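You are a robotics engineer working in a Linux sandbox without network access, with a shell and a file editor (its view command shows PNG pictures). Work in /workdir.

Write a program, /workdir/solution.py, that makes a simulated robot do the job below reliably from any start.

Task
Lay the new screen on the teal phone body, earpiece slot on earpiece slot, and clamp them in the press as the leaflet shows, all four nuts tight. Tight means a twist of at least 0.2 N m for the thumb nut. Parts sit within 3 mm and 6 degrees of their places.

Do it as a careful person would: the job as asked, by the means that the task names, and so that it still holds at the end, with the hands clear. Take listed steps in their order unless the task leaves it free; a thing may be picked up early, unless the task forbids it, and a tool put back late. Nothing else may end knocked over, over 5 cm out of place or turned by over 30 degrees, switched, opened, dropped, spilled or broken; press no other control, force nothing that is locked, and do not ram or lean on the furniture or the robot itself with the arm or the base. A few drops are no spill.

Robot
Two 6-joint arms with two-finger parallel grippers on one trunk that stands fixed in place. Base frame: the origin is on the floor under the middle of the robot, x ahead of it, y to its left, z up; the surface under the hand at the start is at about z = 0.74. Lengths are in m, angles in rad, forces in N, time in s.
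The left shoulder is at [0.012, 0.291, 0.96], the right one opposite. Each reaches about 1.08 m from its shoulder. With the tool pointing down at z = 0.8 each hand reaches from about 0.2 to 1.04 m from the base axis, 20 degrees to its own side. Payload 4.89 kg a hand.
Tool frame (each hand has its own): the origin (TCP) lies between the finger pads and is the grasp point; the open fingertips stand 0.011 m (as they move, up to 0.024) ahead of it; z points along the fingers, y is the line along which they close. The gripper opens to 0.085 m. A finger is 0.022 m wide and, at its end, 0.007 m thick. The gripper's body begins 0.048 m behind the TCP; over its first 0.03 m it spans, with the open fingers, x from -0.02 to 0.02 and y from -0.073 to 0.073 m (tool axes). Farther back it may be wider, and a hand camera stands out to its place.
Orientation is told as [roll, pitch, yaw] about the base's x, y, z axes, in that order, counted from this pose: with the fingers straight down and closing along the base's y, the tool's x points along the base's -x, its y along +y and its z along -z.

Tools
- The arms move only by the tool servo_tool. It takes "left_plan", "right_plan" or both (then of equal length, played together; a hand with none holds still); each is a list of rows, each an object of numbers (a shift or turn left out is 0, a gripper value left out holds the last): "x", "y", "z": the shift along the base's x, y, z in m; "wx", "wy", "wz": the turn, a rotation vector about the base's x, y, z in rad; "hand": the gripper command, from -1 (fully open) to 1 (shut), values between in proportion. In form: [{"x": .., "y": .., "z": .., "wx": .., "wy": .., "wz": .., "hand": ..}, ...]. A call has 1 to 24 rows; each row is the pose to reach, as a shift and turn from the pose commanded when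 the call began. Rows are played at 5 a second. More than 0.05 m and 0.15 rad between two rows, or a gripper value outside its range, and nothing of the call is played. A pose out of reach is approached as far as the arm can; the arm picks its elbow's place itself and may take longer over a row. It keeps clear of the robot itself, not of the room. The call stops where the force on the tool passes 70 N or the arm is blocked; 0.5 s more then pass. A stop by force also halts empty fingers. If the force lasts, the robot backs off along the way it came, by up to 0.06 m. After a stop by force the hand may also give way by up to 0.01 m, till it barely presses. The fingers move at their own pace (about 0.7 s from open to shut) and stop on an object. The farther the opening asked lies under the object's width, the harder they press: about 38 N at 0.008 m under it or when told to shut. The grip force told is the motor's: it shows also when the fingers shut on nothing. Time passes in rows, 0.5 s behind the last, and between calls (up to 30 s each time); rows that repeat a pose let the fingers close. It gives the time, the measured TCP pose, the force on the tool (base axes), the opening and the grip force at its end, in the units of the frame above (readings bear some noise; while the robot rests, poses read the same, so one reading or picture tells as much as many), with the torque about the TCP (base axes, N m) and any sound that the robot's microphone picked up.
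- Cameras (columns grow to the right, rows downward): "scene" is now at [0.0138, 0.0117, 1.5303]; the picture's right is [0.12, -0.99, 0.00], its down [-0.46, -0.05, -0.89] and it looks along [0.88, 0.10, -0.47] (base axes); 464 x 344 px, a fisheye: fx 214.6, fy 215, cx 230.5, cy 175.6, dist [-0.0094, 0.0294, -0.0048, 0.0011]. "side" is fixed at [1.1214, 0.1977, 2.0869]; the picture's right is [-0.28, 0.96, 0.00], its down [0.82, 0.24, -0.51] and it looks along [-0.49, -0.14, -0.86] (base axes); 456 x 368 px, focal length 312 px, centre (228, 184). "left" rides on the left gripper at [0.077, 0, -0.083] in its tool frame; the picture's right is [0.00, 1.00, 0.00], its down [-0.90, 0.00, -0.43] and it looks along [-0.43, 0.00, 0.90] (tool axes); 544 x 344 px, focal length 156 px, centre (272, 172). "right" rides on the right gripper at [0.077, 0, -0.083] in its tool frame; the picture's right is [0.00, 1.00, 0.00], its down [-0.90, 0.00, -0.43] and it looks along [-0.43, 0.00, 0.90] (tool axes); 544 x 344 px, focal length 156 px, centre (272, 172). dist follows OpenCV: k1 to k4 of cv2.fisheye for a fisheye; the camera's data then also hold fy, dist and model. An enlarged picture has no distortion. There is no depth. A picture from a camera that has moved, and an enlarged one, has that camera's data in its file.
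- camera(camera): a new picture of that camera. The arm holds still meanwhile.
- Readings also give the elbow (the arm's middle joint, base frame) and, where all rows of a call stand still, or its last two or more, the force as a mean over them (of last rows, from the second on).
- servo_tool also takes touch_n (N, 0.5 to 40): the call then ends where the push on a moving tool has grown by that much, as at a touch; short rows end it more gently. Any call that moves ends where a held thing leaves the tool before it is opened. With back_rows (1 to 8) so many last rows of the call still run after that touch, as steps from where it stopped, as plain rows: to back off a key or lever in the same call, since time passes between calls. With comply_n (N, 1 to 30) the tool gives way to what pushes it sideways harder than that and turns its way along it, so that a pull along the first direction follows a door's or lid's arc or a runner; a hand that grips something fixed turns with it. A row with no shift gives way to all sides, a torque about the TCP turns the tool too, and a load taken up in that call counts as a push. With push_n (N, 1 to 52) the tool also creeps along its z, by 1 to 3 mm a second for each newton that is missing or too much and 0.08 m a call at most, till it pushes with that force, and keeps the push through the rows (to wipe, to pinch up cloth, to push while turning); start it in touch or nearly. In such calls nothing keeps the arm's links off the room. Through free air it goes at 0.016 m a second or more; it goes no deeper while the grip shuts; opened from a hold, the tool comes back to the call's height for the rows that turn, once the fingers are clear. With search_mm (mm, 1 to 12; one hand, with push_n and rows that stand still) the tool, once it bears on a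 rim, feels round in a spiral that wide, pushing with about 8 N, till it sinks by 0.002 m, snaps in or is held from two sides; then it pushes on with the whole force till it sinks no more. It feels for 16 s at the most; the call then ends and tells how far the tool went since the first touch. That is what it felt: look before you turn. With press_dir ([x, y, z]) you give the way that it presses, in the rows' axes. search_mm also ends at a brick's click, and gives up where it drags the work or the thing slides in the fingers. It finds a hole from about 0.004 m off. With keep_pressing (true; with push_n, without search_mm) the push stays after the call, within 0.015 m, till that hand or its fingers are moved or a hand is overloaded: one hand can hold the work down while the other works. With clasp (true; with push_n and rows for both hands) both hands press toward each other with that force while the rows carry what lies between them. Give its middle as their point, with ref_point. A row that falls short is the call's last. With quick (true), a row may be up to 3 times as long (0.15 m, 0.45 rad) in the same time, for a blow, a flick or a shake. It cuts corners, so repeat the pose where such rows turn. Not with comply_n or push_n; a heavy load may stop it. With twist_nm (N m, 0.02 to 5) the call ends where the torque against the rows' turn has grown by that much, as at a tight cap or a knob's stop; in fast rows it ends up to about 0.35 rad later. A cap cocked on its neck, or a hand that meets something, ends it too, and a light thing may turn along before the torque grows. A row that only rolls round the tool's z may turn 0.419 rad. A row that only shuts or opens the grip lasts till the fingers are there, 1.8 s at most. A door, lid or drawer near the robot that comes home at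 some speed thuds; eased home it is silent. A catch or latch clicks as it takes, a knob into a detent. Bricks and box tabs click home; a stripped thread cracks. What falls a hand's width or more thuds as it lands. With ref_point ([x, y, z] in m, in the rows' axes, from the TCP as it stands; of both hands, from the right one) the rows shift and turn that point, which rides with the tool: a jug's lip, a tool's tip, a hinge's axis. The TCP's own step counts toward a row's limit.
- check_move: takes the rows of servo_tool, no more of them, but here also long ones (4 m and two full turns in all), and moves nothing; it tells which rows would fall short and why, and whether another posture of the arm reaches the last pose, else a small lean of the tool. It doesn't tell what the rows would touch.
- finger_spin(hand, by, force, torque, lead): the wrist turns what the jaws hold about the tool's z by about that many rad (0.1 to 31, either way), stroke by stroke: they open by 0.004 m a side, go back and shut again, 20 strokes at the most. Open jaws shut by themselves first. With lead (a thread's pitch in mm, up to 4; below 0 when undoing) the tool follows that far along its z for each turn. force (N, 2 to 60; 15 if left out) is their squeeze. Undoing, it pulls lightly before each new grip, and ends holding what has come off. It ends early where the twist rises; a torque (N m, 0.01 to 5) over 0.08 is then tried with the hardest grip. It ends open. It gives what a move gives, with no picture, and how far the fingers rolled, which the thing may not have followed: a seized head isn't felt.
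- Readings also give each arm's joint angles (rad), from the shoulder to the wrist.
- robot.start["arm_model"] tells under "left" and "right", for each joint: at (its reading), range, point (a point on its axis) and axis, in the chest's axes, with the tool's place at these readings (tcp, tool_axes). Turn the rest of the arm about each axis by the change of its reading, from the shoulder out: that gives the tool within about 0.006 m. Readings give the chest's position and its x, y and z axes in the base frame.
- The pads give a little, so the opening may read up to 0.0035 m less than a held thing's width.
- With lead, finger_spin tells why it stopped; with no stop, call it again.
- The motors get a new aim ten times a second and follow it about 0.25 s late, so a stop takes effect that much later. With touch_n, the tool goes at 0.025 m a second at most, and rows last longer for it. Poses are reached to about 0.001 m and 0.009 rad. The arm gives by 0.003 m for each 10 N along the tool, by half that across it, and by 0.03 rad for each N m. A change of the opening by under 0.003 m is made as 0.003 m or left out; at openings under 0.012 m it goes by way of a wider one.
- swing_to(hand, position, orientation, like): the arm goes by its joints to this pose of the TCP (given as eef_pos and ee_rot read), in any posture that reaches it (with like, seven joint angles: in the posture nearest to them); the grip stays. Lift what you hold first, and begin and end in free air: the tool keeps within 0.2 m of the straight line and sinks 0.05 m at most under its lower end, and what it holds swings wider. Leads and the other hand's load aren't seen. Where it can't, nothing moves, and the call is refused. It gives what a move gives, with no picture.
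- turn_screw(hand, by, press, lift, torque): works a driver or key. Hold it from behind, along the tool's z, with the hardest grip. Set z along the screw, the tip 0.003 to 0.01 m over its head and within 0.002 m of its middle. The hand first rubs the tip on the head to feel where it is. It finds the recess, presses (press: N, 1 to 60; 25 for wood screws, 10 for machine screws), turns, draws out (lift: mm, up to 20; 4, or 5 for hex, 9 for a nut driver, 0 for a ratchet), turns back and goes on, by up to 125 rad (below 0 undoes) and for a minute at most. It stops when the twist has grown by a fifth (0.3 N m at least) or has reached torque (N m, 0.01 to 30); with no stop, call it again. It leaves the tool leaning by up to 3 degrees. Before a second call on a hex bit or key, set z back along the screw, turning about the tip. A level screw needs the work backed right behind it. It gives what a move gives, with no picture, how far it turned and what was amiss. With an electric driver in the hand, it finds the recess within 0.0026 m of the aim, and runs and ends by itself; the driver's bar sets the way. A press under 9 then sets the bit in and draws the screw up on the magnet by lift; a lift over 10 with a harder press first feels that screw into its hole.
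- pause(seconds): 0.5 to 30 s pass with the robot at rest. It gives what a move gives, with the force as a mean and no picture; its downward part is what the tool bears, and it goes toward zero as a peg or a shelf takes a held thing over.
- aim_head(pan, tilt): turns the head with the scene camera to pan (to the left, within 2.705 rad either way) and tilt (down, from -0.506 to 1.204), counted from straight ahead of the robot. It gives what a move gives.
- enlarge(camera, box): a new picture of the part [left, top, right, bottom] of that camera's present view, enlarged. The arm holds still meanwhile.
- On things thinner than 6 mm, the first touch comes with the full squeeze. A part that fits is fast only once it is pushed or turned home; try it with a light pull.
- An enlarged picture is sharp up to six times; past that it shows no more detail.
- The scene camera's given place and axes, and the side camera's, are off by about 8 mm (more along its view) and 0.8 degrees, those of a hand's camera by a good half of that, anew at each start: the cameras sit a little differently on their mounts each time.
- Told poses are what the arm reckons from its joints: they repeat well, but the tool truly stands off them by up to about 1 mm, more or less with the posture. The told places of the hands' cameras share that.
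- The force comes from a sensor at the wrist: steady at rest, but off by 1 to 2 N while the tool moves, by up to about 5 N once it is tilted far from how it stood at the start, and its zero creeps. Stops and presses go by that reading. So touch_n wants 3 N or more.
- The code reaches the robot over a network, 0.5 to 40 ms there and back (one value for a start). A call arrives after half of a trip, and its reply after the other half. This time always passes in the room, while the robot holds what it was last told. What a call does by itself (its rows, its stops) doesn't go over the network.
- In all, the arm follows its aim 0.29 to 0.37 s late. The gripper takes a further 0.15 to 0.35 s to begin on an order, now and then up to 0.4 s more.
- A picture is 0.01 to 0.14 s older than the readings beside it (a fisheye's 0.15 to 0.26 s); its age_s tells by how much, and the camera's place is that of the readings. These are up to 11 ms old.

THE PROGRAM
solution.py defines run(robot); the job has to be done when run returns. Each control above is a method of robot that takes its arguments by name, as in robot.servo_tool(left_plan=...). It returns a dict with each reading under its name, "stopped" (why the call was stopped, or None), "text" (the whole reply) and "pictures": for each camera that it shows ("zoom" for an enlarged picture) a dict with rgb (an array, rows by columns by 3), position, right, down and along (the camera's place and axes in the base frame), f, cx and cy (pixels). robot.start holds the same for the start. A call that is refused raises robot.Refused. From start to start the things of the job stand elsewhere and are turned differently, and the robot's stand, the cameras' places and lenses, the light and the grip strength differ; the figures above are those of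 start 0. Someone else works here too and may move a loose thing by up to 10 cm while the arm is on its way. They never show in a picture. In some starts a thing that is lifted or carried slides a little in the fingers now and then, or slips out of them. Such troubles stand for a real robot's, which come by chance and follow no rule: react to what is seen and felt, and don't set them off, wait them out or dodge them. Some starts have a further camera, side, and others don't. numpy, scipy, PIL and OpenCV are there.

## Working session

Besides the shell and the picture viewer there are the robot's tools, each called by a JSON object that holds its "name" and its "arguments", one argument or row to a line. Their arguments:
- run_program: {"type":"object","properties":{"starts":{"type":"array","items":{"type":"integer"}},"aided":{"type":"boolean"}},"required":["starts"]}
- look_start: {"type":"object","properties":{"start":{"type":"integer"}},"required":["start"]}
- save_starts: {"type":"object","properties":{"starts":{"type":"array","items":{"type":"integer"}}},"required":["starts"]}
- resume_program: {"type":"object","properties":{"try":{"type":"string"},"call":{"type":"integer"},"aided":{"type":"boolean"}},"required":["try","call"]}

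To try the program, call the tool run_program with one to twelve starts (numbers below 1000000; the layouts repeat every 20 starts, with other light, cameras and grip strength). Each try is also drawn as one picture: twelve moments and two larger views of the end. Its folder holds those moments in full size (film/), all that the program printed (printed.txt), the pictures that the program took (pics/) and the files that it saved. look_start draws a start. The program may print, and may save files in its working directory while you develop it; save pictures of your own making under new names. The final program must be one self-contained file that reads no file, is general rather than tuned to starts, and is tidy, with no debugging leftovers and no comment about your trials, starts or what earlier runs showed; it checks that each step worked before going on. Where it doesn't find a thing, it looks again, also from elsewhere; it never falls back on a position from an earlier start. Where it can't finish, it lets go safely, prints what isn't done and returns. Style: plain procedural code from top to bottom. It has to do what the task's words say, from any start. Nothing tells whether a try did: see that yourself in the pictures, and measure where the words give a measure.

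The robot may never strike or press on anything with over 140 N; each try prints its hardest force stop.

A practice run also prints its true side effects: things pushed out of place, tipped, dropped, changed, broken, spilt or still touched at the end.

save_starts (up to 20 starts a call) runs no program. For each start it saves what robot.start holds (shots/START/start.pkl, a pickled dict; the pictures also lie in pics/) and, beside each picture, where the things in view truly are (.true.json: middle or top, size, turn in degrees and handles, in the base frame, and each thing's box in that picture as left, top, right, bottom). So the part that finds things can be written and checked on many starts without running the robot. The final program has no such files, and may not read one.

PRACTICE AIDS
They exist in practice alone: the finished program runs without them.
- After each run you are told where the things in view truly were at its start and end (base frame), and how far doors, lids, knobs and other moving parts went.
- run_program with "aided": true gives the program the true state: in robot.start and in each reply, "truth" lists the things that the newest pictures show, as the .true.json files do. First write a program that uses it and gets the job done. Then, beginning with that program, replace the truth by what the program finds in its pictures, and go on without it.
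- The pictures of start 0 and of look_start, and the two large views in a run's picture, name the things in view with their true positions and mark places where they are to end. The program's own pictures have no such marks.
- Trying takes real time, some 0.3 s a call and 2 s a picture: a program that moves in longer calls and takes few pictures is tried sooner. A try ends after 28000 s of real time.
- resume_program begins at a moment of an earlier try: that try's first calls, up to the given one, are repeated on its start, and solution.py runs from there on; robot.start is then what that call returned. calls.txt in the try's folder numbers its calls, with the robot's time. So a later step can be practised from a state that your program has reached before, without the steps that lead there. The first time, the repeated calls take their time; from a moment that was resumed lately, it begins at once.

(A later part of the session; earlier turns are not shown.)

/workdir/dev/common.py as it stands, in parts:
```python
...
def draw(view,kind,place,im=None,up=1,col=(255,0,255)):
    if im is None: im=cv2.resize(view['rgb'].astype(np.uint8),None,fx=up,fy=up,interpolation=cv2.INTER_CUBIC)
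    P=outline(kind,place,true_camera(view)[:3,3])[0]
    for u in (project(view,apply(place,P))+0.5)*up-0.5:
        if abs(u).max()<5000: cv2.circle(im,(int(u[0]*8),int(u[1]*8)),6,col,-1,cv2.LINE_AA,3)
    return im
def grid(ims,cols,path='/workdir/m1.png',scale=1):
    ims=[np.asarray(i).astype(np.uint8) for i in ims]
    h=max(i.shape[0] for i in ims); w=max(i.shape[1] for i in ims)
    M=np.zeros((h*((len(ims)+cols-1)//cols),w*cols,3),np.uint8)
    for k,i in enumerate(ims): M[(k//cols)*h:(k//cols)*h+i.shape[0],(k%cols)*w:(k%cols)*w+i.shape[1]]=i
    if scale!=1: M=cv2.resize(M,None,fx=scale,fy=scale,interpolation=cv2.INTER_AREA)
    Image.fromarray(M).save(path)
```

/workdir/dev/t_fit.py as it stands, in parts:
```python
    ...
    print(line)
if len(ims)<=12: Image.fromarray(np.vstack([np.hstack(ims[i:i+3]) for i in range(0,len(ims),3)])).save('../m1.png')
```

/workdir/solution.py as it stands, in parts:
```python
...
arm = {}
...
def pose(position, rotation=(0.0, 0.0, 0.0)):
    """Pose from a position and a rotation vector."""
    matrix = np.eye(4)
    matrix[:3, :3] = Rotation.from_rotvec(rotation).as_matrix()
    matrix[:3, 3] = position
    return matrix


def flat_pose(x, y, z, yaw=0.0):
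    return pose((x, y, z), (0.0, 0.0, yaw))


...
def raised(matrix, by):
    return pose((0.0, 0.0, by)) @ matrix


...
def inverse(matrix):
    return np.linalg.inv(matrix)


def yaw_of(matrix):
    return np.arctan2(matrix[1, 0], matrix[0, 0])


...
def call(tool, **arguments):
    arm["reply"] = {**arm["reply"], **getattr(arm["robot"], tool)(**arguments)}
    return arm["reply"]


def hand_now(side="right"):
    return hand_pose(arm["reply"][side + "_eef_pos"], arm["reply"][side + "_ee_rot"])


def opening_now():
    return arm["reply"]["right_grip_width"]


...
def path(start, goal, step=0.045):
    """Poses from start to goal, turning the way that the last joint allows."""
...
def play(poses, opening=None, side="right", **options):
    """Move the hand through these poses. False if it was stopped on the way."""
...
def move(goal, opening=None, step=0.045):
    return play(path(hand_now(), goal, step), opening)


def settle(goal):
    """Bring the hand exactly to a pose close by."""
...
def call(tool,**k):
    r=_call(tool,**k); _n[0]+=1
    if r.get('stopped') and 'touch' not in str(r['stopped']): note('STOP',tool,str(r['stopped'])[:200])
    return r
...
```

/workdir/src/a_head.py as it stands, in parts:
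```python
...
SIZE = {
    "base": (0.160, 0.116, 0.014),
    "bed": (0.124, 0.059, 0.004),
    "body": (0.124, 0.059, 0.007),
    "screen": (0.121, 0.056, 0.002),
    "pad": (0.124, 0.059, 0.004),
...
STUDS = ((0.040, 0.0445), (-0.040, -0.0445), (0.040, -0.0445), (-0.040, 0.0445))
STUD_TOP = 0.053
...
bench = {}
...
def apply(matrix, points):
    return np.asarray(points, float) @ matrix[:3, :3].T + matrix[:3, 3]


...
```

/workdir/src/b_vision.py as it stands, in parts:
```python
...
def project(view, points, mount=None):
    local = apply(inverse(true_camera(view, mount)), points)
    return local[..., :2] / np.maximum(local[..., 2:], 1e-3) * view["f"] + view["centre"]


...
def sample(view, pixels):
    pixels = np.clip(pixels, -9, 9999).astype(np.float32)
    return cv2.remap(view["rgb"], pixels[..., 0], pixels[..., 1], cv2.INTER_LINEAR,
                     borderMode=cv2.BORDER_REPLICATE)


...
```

```bash
cd /workdir; tail -n +14 runs/009_start22/log.txt | cut -c1-500 | sed 's/| w /|/' | awk 'length($0)<160 || /spin/' | grep -v "fit base"
```

```text
[30 t51] fit bed q 1.00 d [-0.5   1.06  0.  ] [ 0.   0.  -1.6] vs truth [-0.1 -1.2  0.3] tilt 0 |0.0713 g 0.1 F [0.3, -0.5, 0.2]
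[30 t51] plan bed [ 0.  0. 88.] |0.0713 g 0.1 F [0.3, -0.5, 0.2]
[37 t61] gripped bed |0.0592 g 23.6 F [0.5, 0.0, 0.8]
[38 t61] fit bed q 1.00 d [0.57 0.24 0.  ] [0. 0. 0.] vs truth [-0.3 -0.6  0.3] tilt 1 |0.0592 g 23.6 F [0.5, 0.0, 0.8]
[43 t66] fit bed q 0.00 d [0. 0. 0.] [-0.  0. -0.] vs truth [ 101.7 -214.7   45.2] tilt 0 |0.0527 g 0.1 F [-0.1, 0.1, 0.3]
[46 t70] put bed 0.0015 |0.0527 g 0.3 F [0.3, -0.5, 1.2]
[49 t73] fit bed q 0.00 d [ 0. -0.  0.] [ 0.  0. -0.] vs truth [ 102.  -214.5   -1.7] tilt 0 |0.0707 g 0.1 F [0.2, 0.7, -1.1]
[51 t75] fit body q 1.00 d [-0.79 -0.75  0.  ] [ 0.   0.  -1.5] vs truth [ 0.2  0.1 -0.2] tilt 0 |0.0707 g 0.1 F [0.3, -0.3, -0.4]
[51 t75] plan body [ 0.  0. 89.] |0.0707 g 0.1 F [0.3, -0.3, -0.4]
[58 t85] gripped body |0.0589 g 23.8 F [0.6, 0.0, -0.2]
[59 t85] fit body q 0.99 d [-0.39  0.07  0.  ] [0. 0. 0.] vs truth [ 0.3  0.5 -0.2] tilt 0 |0.0589 g 23.8 F [0.6, 0.0, -0.2]
[66 t95] fit body q 0.93 d [-0.45  0.51  0.02] [-0.  -1.4  0.1] vs truth [-0.  -1.6 -0.3] tilt 0 |0.0589 g 23.7 F [0.2, -0.2, -0.4]
[71 t101] put body -0.0026 |0.0589 g 23.9 F [0.2, 0.0, -1.0]
[74 t104] fit body q 0.98 d [-0.23  0.21 -2.6 ] [0.  0.  0.2] vs truth [-0.1 -1.1  1.2] tilt 0 |0.0713 g 0.0 F [-0.1, -0.5, -0.5]
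[77 t111] fit screen q 0.69 d [0.17 0.79 0.  ] [ 0.   0.  -1.7] vs truth [ 0.2 -1.5  0.3] tilt 0 |0.0685 g 0.0 F [-0.4, -1.0, -0.1]
[77 t111] plan screen [ 0.  0. 88.] |0.0685 g 0.0 F [-0.4, -1.0, -0.1]
[83 t120] gripped screen |0.0555 g 23.4 F [0.5, -0.7, 0.8]
[84 t120] fit screen q 0.74 d [-1.51 -0.76  0.  ] [0.  0.  0.2] vs truth [-0.5  0.   0.3] tilt 0 |0.0555 g 23.4 F [0.5, -0.7, 0.8]
[89 t128] fit screen q 0.99 d [-0.65  1.17 -1.05] [ 0.  -0.2 -0.2] vs truth [-0.6 -1.5 -0.7] tilt 0 |0.0555 g 23.3 F [0.2, -0.4, -0.2]
[92 t133] put screen -0.0031 |0.0555 g 23.4 F [-0.2, -0.5, 1.4]
[95 t135] fit screen q 0.91 d [ 0.08  1.23 -2.49] [ 0.   0.  -0.1] vs truth [-0.1 -0.6  1.8] tilt 1 |0.0679 g 0.0 F [0.4, -0.3, -0.8]
[97 t137] fit pad q 1.00 d [ 0.51 -1.01  0.  ] [0.  0.  0.1] vs truth [-0.  -1.2  0.3] tilt 0 |0.0707 g 0.1 F [0.6, -0.6, -0.7]
[97 t137] plan pad [  0.   0. -90.] |0.0707 g 0.1 F [0.6, -0.6, -0.7]
[103 t146] gripped pad |0.0592 g 23.2 F [-0.2, -0.6, 0.7]
[104 t146] fit pad q 1.00 d [0.29 0.82 0.  ] [0.  0.  0.1] vs truth [-0.9 -0.9 -0.7] tilt 3 |0.0592 g 23.2 F [-0.2, -0.6, 0.7]
[111 t157] fit pad q 1.00 d [ 1.17 -0.71  0.04] [ 0.  -0.8 -0.1] vs truth [ 0.  -0.9 -0.5] tilt 3 |0.0592 g 22.8 F [0.1, -0.7, -0.3]
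[116 t162] put pad 0.0027 |0.0592 g 23.4 F [0.7, 0.3, 0.5]
[119 t165] fit pad q 0.94 d [ 0.15  0.28 -4.06] [ 0.   0.  -0.1] vs truth [-0.5 -0.5  0.2] tilt 1 |0.0707 g 0.0 F [0.0, -0.9, -0.9]
[122 t171] fit plate q 0.72 d [ 0.55 -0.93  0.  ] [0.  0.  0.3] vs truth [-0.1 -1.1  0.3] tilt 0 |0.0707 g 0.1 F [0.2, -0.2, -0.1]
[122 t171] plan plate [  0.   0. -90.] |0.0707 g 0.1 F [0.2, -0.2, -0.1]
[130 t182] gripped plate |0.0589 g 24.0 F [-0.3, -0.2, -0.4]
[131 t182] fit plate q 0.66 d [0.45 0.59 0.  ] [ 0.   0.  -0.2] vs truth [-0.7 -0.7  0.3] tilt 0 |0.0589 g 24.0 F [-0.3, -0.2, -0.4]
[135 t190] fit plate q 0.97 d [ 1.61 -1.36 -1.15] [-0.  -0.3  0. ] vs truth [-0.9 -0.8 -0.9] tilt 1 |0.0589 g 23.2 F [0.8, -0.7, -1.2]
[139 t195] put plate 0.0018 |0.0589 g 23.6 F [0.2, 0.6, -0.4]
[142 t197] fit plate q 0.88 d [-0.91  0.22 -5.64] [ 0.   0.  -0.4] vs truth [ 0.1 -0.6 -1.4] tilt 1 |0.0716 g 0.1 F [0.1, -0.6, -0.7]
[144 t200] fit sleeve q 1.00 d [ 0.33 -0.73  0.  ] [0. 0. 0.] vs truth [-0.7 -0.4  0.8] tilt 0 |0.0245 g 0.0 F [0.5, 0.5, -0.3]
[144 t200] plan sleeve [  0.   0. -15.] |0.0245 g 0.0 F [0.5, 0.5, -0.3]
[153 t212] gripped sleeve |0.0152 g 20.1 F [0.3, -0.5, 0.0]
[154 t212] fit sleeve q 0.65 d [ 0.  -0.3  0. ] [0. 0. 0.] vs truth [-0.7 -0.7 -0.2] tilt 0 |0.0152 g 20.1 F [0.3, -0.5, 0.0]
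[160 t219] fit sleeve q 0.77 d [ 0.07 -0.27 -1.14] [-0.  2. -0.] vs truth [ 0.8 -0.9 -1.4] tilt 0 |0.0149 g 19.1 F [0.4, 0.2, 0.3]
[163 t223] put sleeve 0.0002 |0.0149 g 19.6 F [-0.1, -0.5, 0.5]
[166 t226] fit sleeve q 0.90 d [ 0.04 -0.16  0.23] [ 0.  0. -0.] vs truth [ 0.2 -1.7  1. ] tilt 0 |0.0245 g 0.0 F [0.5, -0.5, -1.7]
[168 t227] fit sleeve q 1.00 d [ 0.76 -0.67  0.  ] [0. 0. 0.] vs truth [-1.3 -2.4  0.8] tilt 0 |0.0245 g 0.0 F [-0.4, -0.3, -0.4]
[168 t227] plan sleeve [0. 0. 0.] |0.0245 g 0.0 F [-0.4, -0.3, -0.4]
[177 t238] gripped sleeve |0.0155 g 23.2 F [-0.4, -0.8, 0.1]
[178 t238] fit sleeve q 0.71 d [ 0.69 -0.68  0.  ] [0. 0. 0.] vs truth [ 0.4 -1.  -0.2] tilt 0 |0.0155 g 23.2 F [-0.4, -0.8, 0.1]
[184 t245] fit sleeve q 0.76 d [-0.94 -0.   -0.33] [0.  3.2 0. ] vs truth [-0.7 -1.3  0.3] tilt 0 |0.0155 g 23.7 F [0.1, -0.1, -0.1]
[187 t249] put sleeve -0.0005 |0.0155 g 23.0 F [0.2, -0.5, -0.2]
[190 t252] fit sleeve q 0.85 d [-0.64  0.6   0.74] [0. 0. 0.] vs truth [-0.2 -1.3  1.5] tilt 0 |0.0245 g 0.0 F [0.4, -0.2, -0.7]
[192 t254] fit sleeve q 1.00 d [1.13 0.   0.  ] [0. 0. 0.] vs truth [ 0.1 -0.7  0.8] tilt 0 |0.0245 g 0.0 F [0.8, -0.8, -0.2]
[192 t254] plan sleeve [0. 0. 0.] |0.0245 g 0.0 F [0.8, -0.8, -0.2]
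[201 t265] gripped sleeve |0.0155 g 22.1 F [-0.1, -0.7, 0.3]
[202 t265] fit sleeve q 0.64 d [ 0.2 -0.8  0. ] [0. 0. 0.] vs truth [ 0.3 -0.5 -0.2] tilt 0 |0.0155 g 22.1 F [-0.1, -0.7, 0.3]
[206 t269] fit sleeve q 0.73 d [ 0.23  0.1  -0.52] [0. 1. 0.] vs truth [-0.2 -0.7  0.1] tilt 0 |0.0155 g 22.0 F [-0.6, -0.5, -0.4]
[208 t270] put sleeve 0.0256 |0.0155 g 21.9 F [-0.2, -0.3, -0.3]
[211 t272] fit sleeve q 0.90 d [-1.24 -0.13  0.61] [ 0.  0. -0.] vs truth [-0.1 -1.   1.4] tilt 0 |0.0236 g 0.0 F [-0.2, -0.6, 0.0]
[213 t275] fit sleeve q 1.00 d [0.28 0.   0.  ] [0. 0. 0.] vs truth [ 0.2 -0.7  0.8] tilt 0 |0.0236 g 0.2 F [1.2, 0.2, -0.3]
[213 t275] plan sleeve [ 0.  0. 30.] |0.0236 g 0.2 F [1.2, 0.2, -0.3]
[222 t286] gripped sleeve |0.0161 g 23.4 F [0.1, -0.6, 0.9]
[223 t286] fit sleeve q 0.84 d [-0.2  -0.78  0.  ] [0. 0. 0.] vs truth [ 0.  -0.5 -0.2] tilt 0 |0.0161 g 23.4 F [0.1, -0.6, 0.9]
[229 t292] fit sleeve q 0.73 d [ 0.4   0.18 -0.26] [0.  0.7 0. ] vs truth [ 0.2 -0.8 -0.1] tilt 1 |0.0161 g 23.8 F [-0.3, -1.0, -0.3]
[234 t296] put sleeve 0.026 |0.0161 g 22.9 F [0.8, -0.9, 0.8]
[237 t298] fit sleeve q 0.33 d [ 4.56 -0.22 -3.61] [0. 0. 0.] vs truth [  7.7  -1.9 -35.8] tilt 41 |0.0239 g 0.1 F [-0.2, -0.3, -0.8]
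[239 t302] fit bar q 0.98 d [0.71 0.08 0.  ] [ 0.   0.  -0.6] vs truth [-1.1 -1.   0.3] tilt 0 |0.0301 g 0.1 F [-0.1, 0.2, 0.0]
[239 t302] plan bar [  0.   0. -91.] |0.0301 g 0.1 F [-0.1, 0.2, 0.0]
[245 t311] gripped bar |0.018 g 23.5 F [0.7, 0.0, -0.3]
[246 t311] fit bar q 0.98 d [-2.    0.67  0.  ] [ 0.   0.  -0.5] vs truth [-0.8 -3.   0.3] tilt 0 |0.018 g 23.5 F [0.7, 0.0, -0.3]
[252 t318] fit bar q 0.94 d [ 1.44 -0.   -4.73] [-0.  -3.   0.6] vs truth [ 2.3 -0.9 -2.7] tilt 0 |0.018 g 23.5 F [-0.3, -0.4, -0.3]
[257 t322] put bar 0.0175 |0.018 g 23.4 F [-0.5, -0.5, 1.7]
[260 t324] fit bar q 0.97 d [ 0.98  0.28 14.34] [0.  0.  0.4] vs truth [ 1.4 -0.2 -1.4] tilt 0 |0.0301 g 0.1 F [0.7, -0.4, -0.4]
[262 t327] fit bar q 0.88 d [-1.32 -0.23  0.  ] [ 0.   0.  -2.4] vs truth [ 0.2 -2.   0.3] tilt 0 |0.0301 g 0.0 F [0.0, -0.5, -0.2]
[262 t327] plan bar [  0.   0. -92.] |0.0301 g 0.0 F [0.0, -0.5, -0.2]
[270 t338] gripped bar |0.0121 g 0.0 F [0.1, -0.5, 0.1]
[284 t357] fit bar q 1.00 d [0.   0.92 0.  ] [ 0.   0.  -0.1] vs truth [-0.8 -0.9  0.3] tilt 0 |0.0295 g 0.1 F [0.1, -0.2, -0.4]
[284 t357] plan bar [  0.   0. -90.] |0.0295 g 0.1 F [0.1, -0.2, -0.4]
[293 t371] gripped bar |0.018 g 23.9 F [0.9, -0.6, 0.5]
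[294 t371] fit bar q 0.98 d [-1.87  1.02  0.  ] [ 0.   0.  -0.2] vs truth [-0.8 -2.8  0.3] tilt 0 |0.018 g 23.9 F [0.9, -0.6, 0.5]
[300 t378] fit bar q 0.98 d [ 0.67 -0.24 -3.04] [-0.  -2.   0.4] vs truth [ 2.9 -0.7 -2.7] tilt 0 |0.018 g 23.7 F [0.4, -0.5, -0.9]
[305 t382] put bar 0.0157 |0.018 g 23.9 F [0.4, 0.1, 1.5]
[308 t384] fit bar q 1.00 d [ 1.4   0.44 14.47] [0.  0.  0.4] vs truth [ 2.4 -0.9 -1.3] tilt 0 |0.0301 g 0.0 F [0.4, -0.3, -0.3]
[310 t385] fit nut q 0.97 d [0.52 0.21 0.  ] [0. 0. 0.] vs truth [ 0.7 -0.7  0.3] tilt 0 |0.0341 g 0.1 F [-0.2, -0.6, 0.0]
[310 t385] plan nut [ 0.  0. 15.] |0.0341 g 0.1 F [-0.2, -0.6, 0.0]
[314 t392] gripped nut |0.0257 g 23.3 F [0.6, -1.1, 0.1]
[315 t392] fit nut q 0.89 d [-0.1  -0.91  0.  ] [0. 0. 0.] vs truth [ 0.6 -0.6  0.3] tilt 1 |0.0257 g 23.3 F [0.6, -1.1, 0.1]
[321 t398] fit nut q 0.90 d [-0.01 -0.07  1.37] [ 0.  -1.6 -0. ] vs truth [-0.8 -0.7  1. ] tilt 1 |0.0245 g 19.2 F [-0.2, -0.2, 0.1]
[326 t401] put nut 0.0073 |0.0239 g 19.0 F [1.0, -0.7, 0.7]
[327 t468] STOP finger_spin the grip shut on nothing |0.0 g 31.6 F [0.5, -0.3, -0.2]
[327 t468] spin t: 468.3
left_eef_pos: [0.45, 0.42, 1.0807]
left_ee_rot: [0.0, 0.0, 0.0]
left_ft_force: [0.3, -0.1, -0.5]
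left_mean force: [0.39, 0.0, -0.32]
left_ft_torque: [0.02, 0.03, 0.01]
left_grip_width: 0.0853
left_grasp_force: 0.0
left_joint angles: [-0.351, -0.295, 0.0, 1.977, 1.684, 1.571, -0.351]
left_elbow: [-0.0539, 0.3711, 1.367]
right_eef_pos: [0.6152, -0.1453, 0.8244]
right_ee_rot: [-0.014, -0.002, 0.804]
right_ft_fo |0.0 g 31.6 F [0.5, -0.3, -0.2]
[330 t471] fit nut q 0.00 d [0. 0. 0.] [0. 0. 0.] vs truth [ 29.7 -40.5  45.3] tilt 0 |0.0341 g 0.0 F [0.6, -0.3, -1.0]
[332 t473] fit nut q 0.93 d [ 0.29 -0.24  0.  ] [0. 0. 0.] vs truth [-0.6 -1.1  0.3] tilt 0 |0.0341 g 0.1 F [0.2, -0.5, -0.5]
[332 t473] plan nut [0. 0. 0.] |0.0341 g 0.1 F [0.2, -0.5, -0.5]
[335 t479] gripped nut |0.0257 g 23.0 F [0.6, -0.6, 0.6]
[336 t479] fit nut q 0.91 d [ 0.33 -0.66  0.  ] [0. 0. 0.] vs truth [-0.2 -0.8  0.3] tilt 0 |0.0257 g 23.0 F [0.6, -0.6, 0.6]
[342 t485] fit nut q 0.98 d [ 0.41 -0.2   0.06] [-0.  -1.6  0. ] vs truth [ 0.3 -1.1  0.1] tilt 0 |0.0257 g 23.4 F [0.0, -0.5, 0.3]
[347 t488] put nut 0.008 |0.0257 g 23.4 F [-0.1, -1.0, 0.2]
[348 t521] STOP finger_spin the grip shut on nothing |0.0 g 32.2 F [0.0, -0.7, 0.6]
[348 t521] spin t: 521.1
left_eef_pos: [0.45, 0.42, 1.0807]
left_ee_rot: [0.0, 0.0, 0.0]
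left_ft_force: [0.8, -0.4, -0.2]
left_mean force: [0.73, -0.08, -0.23]
left_ft_torque: [0.05, 0.11, 0.0]
left_grip_width: 0.0853
left_grasp_force: 0.0
left_joint angles: [-0.351, -0.295, 0.0, 1.977, 1.684, 1.571, -0.351]
left_elbow: [-0.0539, 0.3711, 1.367]
right_eef_pos: [0.7063, -0.224, 0.8247]
right_ee_rot: [0.001, 0.0, 0.536]
right_ft_force: |0.0 g 32.2 F [0.0, -0.7, 0.6]
[351 t523] fit nut q 0.23 d [ 2.   -0.77 -0.66] [ 0.  0. -0.] vs truth [ -9.5 -16.7  30.6] tilt 0 |0.0341 g 0.0 F [-0.1, -0.9, -0.4]
[353 t525] fit nut q 0.88 d [0.33 0.43 0.  ] [0. 0. 0.] vs truth [-0.5 -0.5  0.3] tilt 0 |0.0341 g 0.0 F [0.4, -0.9, -0.3]
[353 t525] plan nut [ 0.  0. 15.] |0.0341 g 0.0 F [0.4, -0.9, -0.3]
[362 t536] gripped nut |0.0239 g 15.6 F [0.2, -0.5, -0.1]
[363 t536] fit nut q 0.88 d [ 0.88 -0.19  0.  ] [0. 0. 0.] vs truth [-0.6 -0.6  0.3] tilt 1 |0.0239 g 15.6 F [0.2, -0.5, -0.1]
[369 t542] fit nut q 0.00 d [0. 0. 0.] [-0.  0. -0.] vs truth [-13.1  63.8  47.8] tilt 0 |0.0201 g 0.1 F [0.2, -0.3, -0.2]
[374 t547] put nut -0.0044 |0.0201 g 0.1 F [-0.2, -0.1, 0.3]
[375 t549] STOP finger_spin the jaws are shut, and hold nothing |0.0 g 30.7 F [0.0, 0.4, -0.5]
[375 t549] spin t: 549.4
left_eef_pos: [0.45, 0.42, 1.0807]
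left_ee_rot: [0.0, 0.0, 0.0]
left_ft_force: [0.6, -0.1, -0.2]
left_mean force: [0.74, -0.05, -0.24]
left_ft_torque: [0.03, 0.08, 0.01]
left_grip_width: 0.0853
left_grasp_force: 0.1
left_joint angles: [-0.351, -0.295, 0.0, 1.977, 1.684, 1.571, -0.351]
left_elbow: [-0.054, 0.371, 1.367]
right_eef_pos: [0.704, -0.1448, 0.817]
right_ee_rot: [-0.007, 0.005, 0.288]
right_ft_force |0.0 g 30.7 F [0.0, 0.4, -0.5]
[378 t552] fit nut q 0.00 d [0. 0. 0.] [ 0.  0. -0.] vs truth [-12.8  64.2  31.3] tilt 0 |0.0341 g 0.0 F [0.5, -0.5, -0.5]
[380 t554] fit nut q 0.90 d [0.11 0.16 0.  ] [0. 0. 0.] vs truth [-0.7 -0.7  0.3] tilt 0 |0.0341 g 0.0 F [0.5, 0.2, 0.1]
[380 t554] plan nut [0. 0. 0.] |0.0341 g 0.0 F [0.5, 0.2, 0.1]
[386 t563] gripped nut |0.026 g 23.4 F [0.0, -0.4, 0.0]
[387 t563] fit nut q 0.93 d [ 0.35 -0.63  0.  ] [0. 0. 0.] vs truth [-0.4 -0.3  0.3] tilt 2 |0.026 g 23.4 F [0.0, -0.4, 0.0]
[393 t568] fit nut q 0.00 d [0. 0. 0.] [-0.  0.  0.] vs truth [-100.1  -17.7   46.5] tilt 0 |0.0205 g 0.0 F [0.1, -0.4, -0.1]
[398 t574] put nut -0.0043 |0.0205 g 0.0 F [0.2, -0.3, 0.6]
[399 t576] STOP finger_spin the jaws are shut, and hold nothing |0.0 g 29.5 F [0.4, -0.2, 0.0]
[399 t576] spin t: 576.5
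left_eef_pos: [0.45, 0.42, 1.0807]
left_ee_rot: [0.0, 0.0, 0.0]
left_ft_force: [0.4, 0.2, -0.3]
left_mean force: [0.42, 0.0, -0.52]
left_ft_torque: [-0.02, 0.04, 0.0]
left_grip_width: 0.0853
left_grasp_force: 0.0
left_joint angles: [-0.351, -0.295, 0.0, 1.977, 1.684, 1.571, -0.351]
left_elbow: [-0.054, 0.371, 1.367]
right_eef_pos: [0.6149, -0.2264, 0.8171]
right_ee_rot: [0.009, 0.007, -0.004]
right_ft_force: |0.0 g 29.5 F [0.4, -0.2, 0.0]
[402 t579] fit nut q 0.40 d [ 2.14  0.18 -4.92] [ 0.  0. -0.] vs truth [-100.9  -17.4   26.3] tilt 0 |0.0341 g 0.0 F [0.5, -0.6, -0.5]
```

```bash
cd /workdir; grep "fit base" runs/009_start22/log.txt | tail -15 | cut -c1-110; cat > dev/show.py <<'E'
from common import *
def load(run):
    d=pickle.load(open(glob.glob(f'/workdir/runs/{run}*/dbg.pkl')[0],'rb'))
    V={}
    for v in d['views']:
        v['raw']=cv2.imdecode(v['png'],1); v['rgb']=cv2.GaussianBlur(v['raw'].astype(np.float32),(0,0),0.7); V[v['n']]=v
    bench.update(d['bench'])
    return V,d['fits']
if __name__=='__main__':
    V,F=load(sys.argv[1]); ims=[]
    for n in map(int,sys.argv[2:]):
        v=V[n]; im=v['raw'].copy()
        for f in F:
            if f['n']==n:
                draw(v,f['kind'],f['pose'],im)
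                if f['kind']=='base':
                    for st in STUDS:
                        u=project(v,apply(f['pose'],[*st,STUD_TOP])); cv2.circle(im,(int(u[0]*8),int(u[1]*8)),8,(255,0,0),-1,cv2.LINE_AA,3)
        cv2.putText(im,str(n),(3,16),0,0.6,(255,255,0),2); ims.append(im)
    grid(ims,3 if len(ims)!=4 else 2)
E
cd dev; python3 show.py 009 38 51 202 206 207 229 230 363 321
```

```text
[44 t66] fit base q 0.95 d [ 0.17 -0.08  0.  ] [ 0.  0. -0.] vs truth [  0.   -0.5 -18.7] tilt 0 | w 0.0527 g 
[67 t95] fit base q 0.95 d [-0.38 -0.11  0.  ] [0. 0. 0.] vs truth [  0.2  -0.9 -18.7] tilt 0 | w 0.0589 g 23.
[90 t128] fit base q 0.95 d [0.2  0.01 0.  ] [ 0.  0. -0.] vs truth [  0.1  -0.7 -18.7] tilt 0 | w 0.0555 g 23
[112 t157] fit base q 0.94 d [ 0.32 -0.03  0.  ] [ 0.  0. -0.] vs truth [  0.2  -0.4 -18.7] tilt 0 | w 0.0592 
[136 t190] fit base q 0.94 d [-0.17  0.25  0.  ] [0. 0. 0.] vs truth [ -0.1  -0.5 -18.7] tilt 0 | w 0.0589 g 2
[161 t219] fit base q 0.97 d [-0.11 -0.48  0.  ] [0.  0.  0.1] vs truth [  0.4  -0.6 -18.7] tilt 0 | w 0.0149 
[185 t245] fit base q 0.96 d [-0.13  0.2   0.  ] [ 0.   0.  -0.1] vs truth [  0.2  -0.8 -18.7] tilt 0 | w 0.01
[207 t269] fit base q 0.99 d [ 0.12 -0.19  0.  ] [ 0.  0. -0.] vs truth [  0.4  -0.7 -18.7] tilt 0 | w 0.0155 
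[230 t292] fit base q 0.52 d [-0.93  1.83  0.  ] [ 0.   0.  -1.3] vs truth [ -1.4  -1.6 -18.7] tilt 0 | w 0.01
[253 t318] fit base q 0.97 d [ 0.74 -1.57  0.  ] [0.  0.  1.4] vs truth [  0.2  -0.9 -18.7] tilt 0 | w 0.018 g
[301 t378] fit base q 0.84 d [0.44 0.14 0.  ] [ 0.  0. -0.] vs truth [  0.   -0.4 -18.7] tilt 0 | w 0.018 g 23
[322 t398] fit base q 0.83 d [-0.15 -0.01  0.  ] [0.  0.  0.1] vs truth [  0.   -0.6 -18.7] tilt 0 | w 0.0245 
[343 t485] fit base q 1.00 d [-0.24 -0.21  0.  ] [ 0.   0.  -0.1] vs truth [  0.2  -0.8 -18.7] tilt 0 | w 0.02
[370 t542] fit base q 0.91 d [ 0.14 -0.25  0.  ] [0. 0. 0.] vs truth [  0.5  -0.7 -18.7] tilt 0 | w 0.0201 g 0
[394 t568] fit base q 0.51 d [-1.08  1.83  0.  ] [ 0.   0.  -1.4] vs truth [ -1.3  -1.8 -18.7] tilt 0 | w 0.02
```

View /workdir/m1.png

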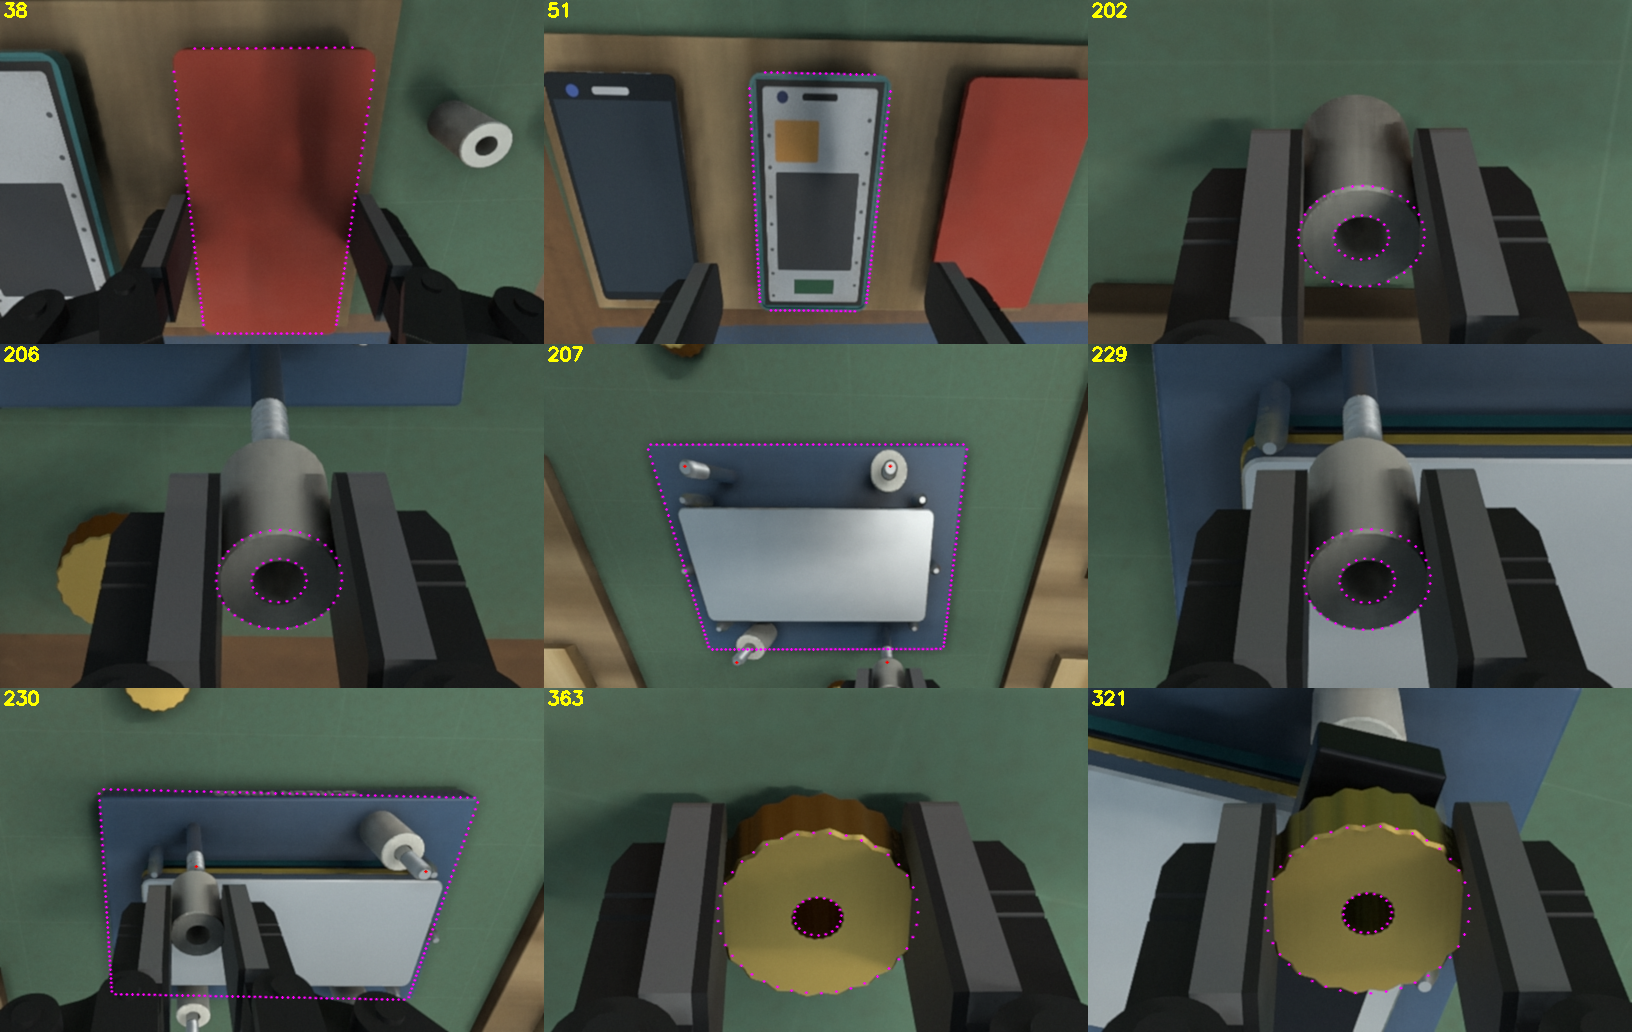

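```bash
cd /workdir/dev; python3 - <<'E'
from show import *
V,F=load('009')
for f in F:
    if f['n'] in (202,207,262,284): print(f['n'],f['kind'],f['pose'][:3,3],np.degrees(yaw_of(f['pose'])))
f202=[f for f in F if f['n']==202][0]; f207=[f for f in F if f['n']==207][0]
held=inverse(V[202]['hand'])@f202['pose']; print(held)
print(V[207]['hand'])
open('/workdir/dev/exp_head.py','w').write(f"""
np.set_printoptions(precision=2,suppress=True,linewidth=170)
held=np.array({held.tolist()}); base=np.array({f207['pose'].tolist()})
""")
E
cd ..; cat src/[a-d]_*.py dev/exp_head.py > solution.py; cat >> solution.py <<'E'
def run(robot):
    arm.update(robot=robot, reply=robot.start)
    bench.update(table=0.7404, mount=np.zeros(6), white=np.zeros(3), wall=-0.62, leaflet=([0.0], [2.0]),loose=[], placed=[], rests=[])
    top=base@pose((*STUDS[2],STUD_TOP)); top[:3,:3]=(hand_now()@held)[:3,:3]; top=flat_pose(*top[:3,3],yaw_of(top))
    g0=top@inverse(held)
    def trial(dx,dy,**k):
        g=pose((dx/1000,dy/1000,0))@g0
        move(raised(g,0.005)); settle(raised(g,0.005))
        p0=(hand_now()@held)[:3,3]-top[:3,3]
        play(path(hand_now(),raised(g,-0.008),0.001),**k)
        p=(hand_now()@held)[:3,3]-top[:3,3]
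        print(k,p0[:2]*1000,'->',p*1000,arm['reply']['right_ft_force'],opening_now())
        move(raised(hand_now(),0.003-p[2]))
    for dx,dy in ((0,0),(0.6,0),(-0.6,0),(0,0.6),(0,-0.6),(1.2,0),(-1.2,0),(0,1.2),(0,-1.2)): trial(dx,dy,touch_n=4)
    for dx,dy in ((0,0),(1.2,0),(-1.2,0),(0,1.2),(0,-1.2)): trial(dx,dy,touch_n=10,comply_n=2)
    g=pose((0.002,0.001,0.001))@g0; move(raised(g,0.004)); settle(g)
    r=call('servo_tool',right_plan=[{'z':0}]*3,push_n=8,search_mm=4); print(r['text'][-700:], ((hand_now()@held)[:3,3]-top[:3,3])*1000)
E
```

```text
202 sleeve [ 0.4933 -0.0035  0.7403] 0.0
207 base [ 0.6614 -0.1857  0.7403] 91.09748632972439
262 bar [ 0.4892 -0.413   0.7403] 87.58778507993317
284 bar [ 0.4562 -0.3679  0.7403] 89.94136660202606
[[ 1.      0.004   0.004  -0.0002]
 [-0.004   1.     -0.002  -0.0006]
 [-0.004   0.002   1.     -0.0357]
 [ 0.      0.      0.      1.    ]]
[[ 0.9997 -0.023  -0.005   0.7054]
 [ 0.023   0.9997 -0.0001 -0.1442]
 [ 0.005   0.      1.      0.8369]
 [ 0.      0.      0.      1.    ]]
```

{"name": "resume_program", "arguments": {
  "try": "009_start22",
  "call": 205
}}

```text
start 22: the program ran to its end; ended at 368 s after 79 calls; force stops 0; side effects: sp base is still touched; sp stop1 is still touched; picture: runs/010_start22/film.png
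truly, at the start (base frame, m): press base middle [0.661, -0.185, 0.766], turned -89.0 degrees; silicone bed middle [0.562, 0.029, 0.758], turned -92.0 degrees; bare phone body middle [0.652, 0.026, 0.76], turned -92.0 degrees; new screen middle [0.742, 0.024, 0.757], turned -92.0 degrees; soft pad middle [0.648, -0.405, 0.758], turned -90.0 degrees; pressure plate middle [0.738, -0.405, 0.759], turned -90.0 degrees; clamp bar middle [0.57, -0.408, 0.744], turned -1.0 degrees; clamp bar middle [0.489, -0.411, 0.744], turned -2.0 degrees; stop sleeve middle [0.567, -0.325, 0.751], turned -179.0 degrees; stop sleeve middle [0.493, -0.002, 0.751], turned -34.0 degrees; stop sleeve middle [0.475, -0.316, 0.751], turned 122.0 degrees; stop sleeve middle [0.445, 0.011, 0.751], turned 171.0 degrees; thumb nut middle [0.763, -0.175, 0.747], turned -85.0 degrees; thumb nut middle [0.556, -0.241, 0.747], turned -7.0 degrees; thumb nut middle [0.438, -0.224, 0.747], turned 45.0 degrees; thumb nut middle [0.531, -0.171, 0.747], turned -99.0 degrees
truly, at the end (base frame, m): press base middle [0.661, -0.185, 0.766], turned -89.0 degrees; silicone bed middle [0.559, 0.029, 0.758], turned -91.0 degrees; bare phone body middle [0.662, -0.185, 0.758], turned 91.0 degrees; new screen middle [0.66, -0.184, 0.762], turned 91.0 degrees; soft pad middle [0.662, -0.185, 0.765], turned 91.0 degrees; pressure plate middle [0.662, -0.184, 0.77], turned 91.0 degrees; clamp bar middle [0.57, -0.408, 0.744], turned -1.0 degrees; clamp bar middle [0.489, -0.411, 0.744], turned -2.0 degrees; stop sleeve middle [0.616, -0.145, 0.765], turned -144.0 degrees; stop sleeve middle [0.705, -0.144, 0.771], turned -23.0 degrees; stop sleeve middle [0.706, -0.223, 0.765], turned 110.0 degrees; stop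 sleeve middle [0.445, 0.011, 0.751], turned 171.0 degrees; thumb nut middle [0.763, -0.175, 0.747], turned -85.0 degrees; thumb nut middle [0.556, -0.241, 0.747], turned -7.0 degrees; thumb nut middle [0.438, -0.224, 0.747], turned 45.0 degrees; thumb nut middle [0.531, -0.171, 0.747], turned -99.0 degrees
{'touch_n': 4} [0.22 0.1 ] -> [ 0.12  0.1  -0.6 ] [-0.3, -0.3, 0.6] 0.0155
{'touch_n': 4} [0.52 0.9 ] -> [ 1.22  0.3  -0.  ] [-0.2, -0.4, 0.9] 0.0155
{'touch_n': 4} [-0.37  0.07] -> [-0.88  0.5  -8.  ] [0.3, -0.4, 0.1] 0.0155
{'touch_n': 4} [ 0.03 -0.23] -> [-0.18  0.5  -8.  ] [-0.1, -0.5, 0.7] 0.0155
{'touch_n': 4} [-0.48 -0.7 ] -> [-0.18 -0.5  -7.9 ] [-0.1, -0.2, 0.0] 0.0155
{'touch_n': 4} [1.12 0.1 ] -> [ 1.22 -0.   -0.1 ] [0.6, -0.4, 0.4] 0.0155
{'touch_n': 4} [-0.48 -0.6 ] -> [-1.48  0.08 -8.09] [1.0, 0.2, 0.5] 0.0155
{'touch_n': 4} [-0.18  1.3 ] -> [ 0.02  1.9  -0.1 ] [0.2, 0.0, 0.2] 0.0155
{'touch_n': 4} [ 1.06 -1.32] -> [-0.31 -0.4  -1.  ] [-0.1, 0.0, -0.5] 0.0155
{'touch_n': 10, 'comply_n': 2} [0.89 0.2 ] -> [-0.3  -0.39 -8.3 ] [0.2, -0.5, 0.3] 0.0155
{'touch_n': 10, 'comply_n': 2} [ 1.22 -0.22] -> [ 1.84  0.5  -0.4 ] [0.0, -0.3, 0.4] 0.0155
{'touch_n': 10, 'comply_n': 2} [-0.87 -0.32] -> [-1.66  0.19  0.  ] [0.0, -0.5, 1.1] 0.0155
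{'touch_n': 10, 'comply_n': 2} [-0.79  0.9 ] -> [ 0.16  0.93 -8.4 ] [-0.7, -0.7, 0.7] 0.0155
{'touch_n': 10, 'comply_n': 2} [-0.32 -1.16] -> [ 0.36 -0.47 -7.8 ] [0.2, -0.2, -0.4] 0.0149
 0.7947]
right_ee_rot: [-0.005, -0.007, 0.023]
right_ft_force: [0.3, -0.8, 1.1]
right_mean force: [-0.88, -0.96, 2.97]
right_ft_torque: [0.1, 0.05, 0.1]
right_grip_width: 0.0149
right_grasp_force: 19.7
right_joint angles: [0.213, 0.721, 0.0, 1.52, 2.246, 1.578, 0.19]
right_elbow: [0.332, -0.3541, 1.2789]
right joints allow a turn about the tool's z of: [2.793, -3.142]
the right tool went since the first touch: [-0.0017, -0.001, -0.0329]
chest position: [-0.0, -0.0001, 0.96]
chest axes: [[1.0, 0.0, 0.0], [0.0, 1.0, 0.0], [0.0, 0.0, 1.0]]
head pan, tilt: [-0.335, 0.801]
stopped in row 3 (right hand): it sank and bears again, or is held from two sides; the commanded pose is now the measured one [ -0.11  -0.48 -34.3 ]
```

```bash
cd /workdir/dev; cat > t_orth.py <<'E'
from show import *
V,F=load('009')
ims=[]
for n in (51,59,77,89,239,246,252):
    f=[f for f in F if f['n']==n][0]; v=V[n]; k=f['kind']; L,W,H=SIZE[k]
    s=0.0002; x,y=np.meshgrid(np.arange(-0.07,0.07,s)+s/2,np.arange(W/2+0.004,-W/2-0.004,-s)-s/2)
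    im=sample(v,project(v,apply(f['pose'],np.stack([x,y,0*x+H],-1))))
    im=(255*(im/255)**0.6).astype(np.uint8).copy()
    for t in range(-70,70,5): 
        u=int((t+70)*5); cv2.line(im,(u,0),(u,8 if t%10==0 else 4),(255,255,0))
    for t in range(-30,31,5):
        u=int((W/2*1000+4-t)*5); cv2.line(im,(0,u),(8 if t%10==0 else 4,u),(255,255,0))
    cv2.putText(im,str(n),(20,26),0,0.6,(255,255,0),2); ims.append(im)
    if k=='body':
        g=im.astype(float).mean(2)
        def edges(p,ax):
            d=np.gradient(ndimage.gaussian_filter1d(p,1)); return [(round(float(ax[i]*1000),1),int(d[i])) for i in range(1,len(d)-1) if abs(d[i])>4 and abs(d[i])>=abs(d[i-1]) and abs(d[i])>abs(d[i+1])]
        print('x',edges(g[abs(y[:,0]+0.015)<0.002].mean(0),x[0])); print('y',edges(g[:,abs(x[0]+0.012)<0.002].mean(1),y[:,0])); print('y',edges(g[:,abs(x[0]-0.035)<0.002].mean(1),y[:,0])); print('x',edges(g[abs(y[:,0]-0.011)<0.002].mean(0),x[0]))
A=np.vstack([np.hstack(ims[:2]),np.hstack(ims[2:4]),np.hstack(ims[4:6]),np.hstack([ims[6],ims[6]*0])]); Image.fromarray(A).save('../m1.png')
E
python3 t_orth.py
```

```text
x [(-55.7, 8), (-34.5, -8), (19.5, 10), (57.1, -13), (59.7, 7), (62.5, -9)]
y [(26.6, -4), (24.6, 12), (19.2, -11), (-19.2, 10), (-24.4, -12), (-26.6, 4)]
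y [(29.6, 4), (26.6, -5), (24.4, 13), (19.2, -4), (-24.4, -13), (-26.6, 5)]
x [(-55.9, 9), (-34.5, -8), (19.5, 10), (57.1, -12), (59.7, 6), (62.7, -5)]
x [(-60.1, -6), (-58.5, 5), (-54.7, 9), (-33.7, -8), (20.1, 11), (57.7, -17), (60.5, 7), (62.9, -7)]
y [(29.8, 4), (26.6, -4), (24.2, 14), (19.2, -11), (-19.2, 12), (-24.4, -12), (-26.6, 4), (-30.2, -7)]
y [(26.6, -5), (24.2, 15), (19.2, -5), (0.0, 4), (-24.4, -16), (-26.8, 6), (-28.6, 5)]
x [(-60.1, -6), (-58.7, 5), (-54.7, 9), (-33.7, -9), (20.1, 12), (25.1, -4), (43.9, 5), (57.7, -17), (60.3, 8), (62.9, -4)]
```

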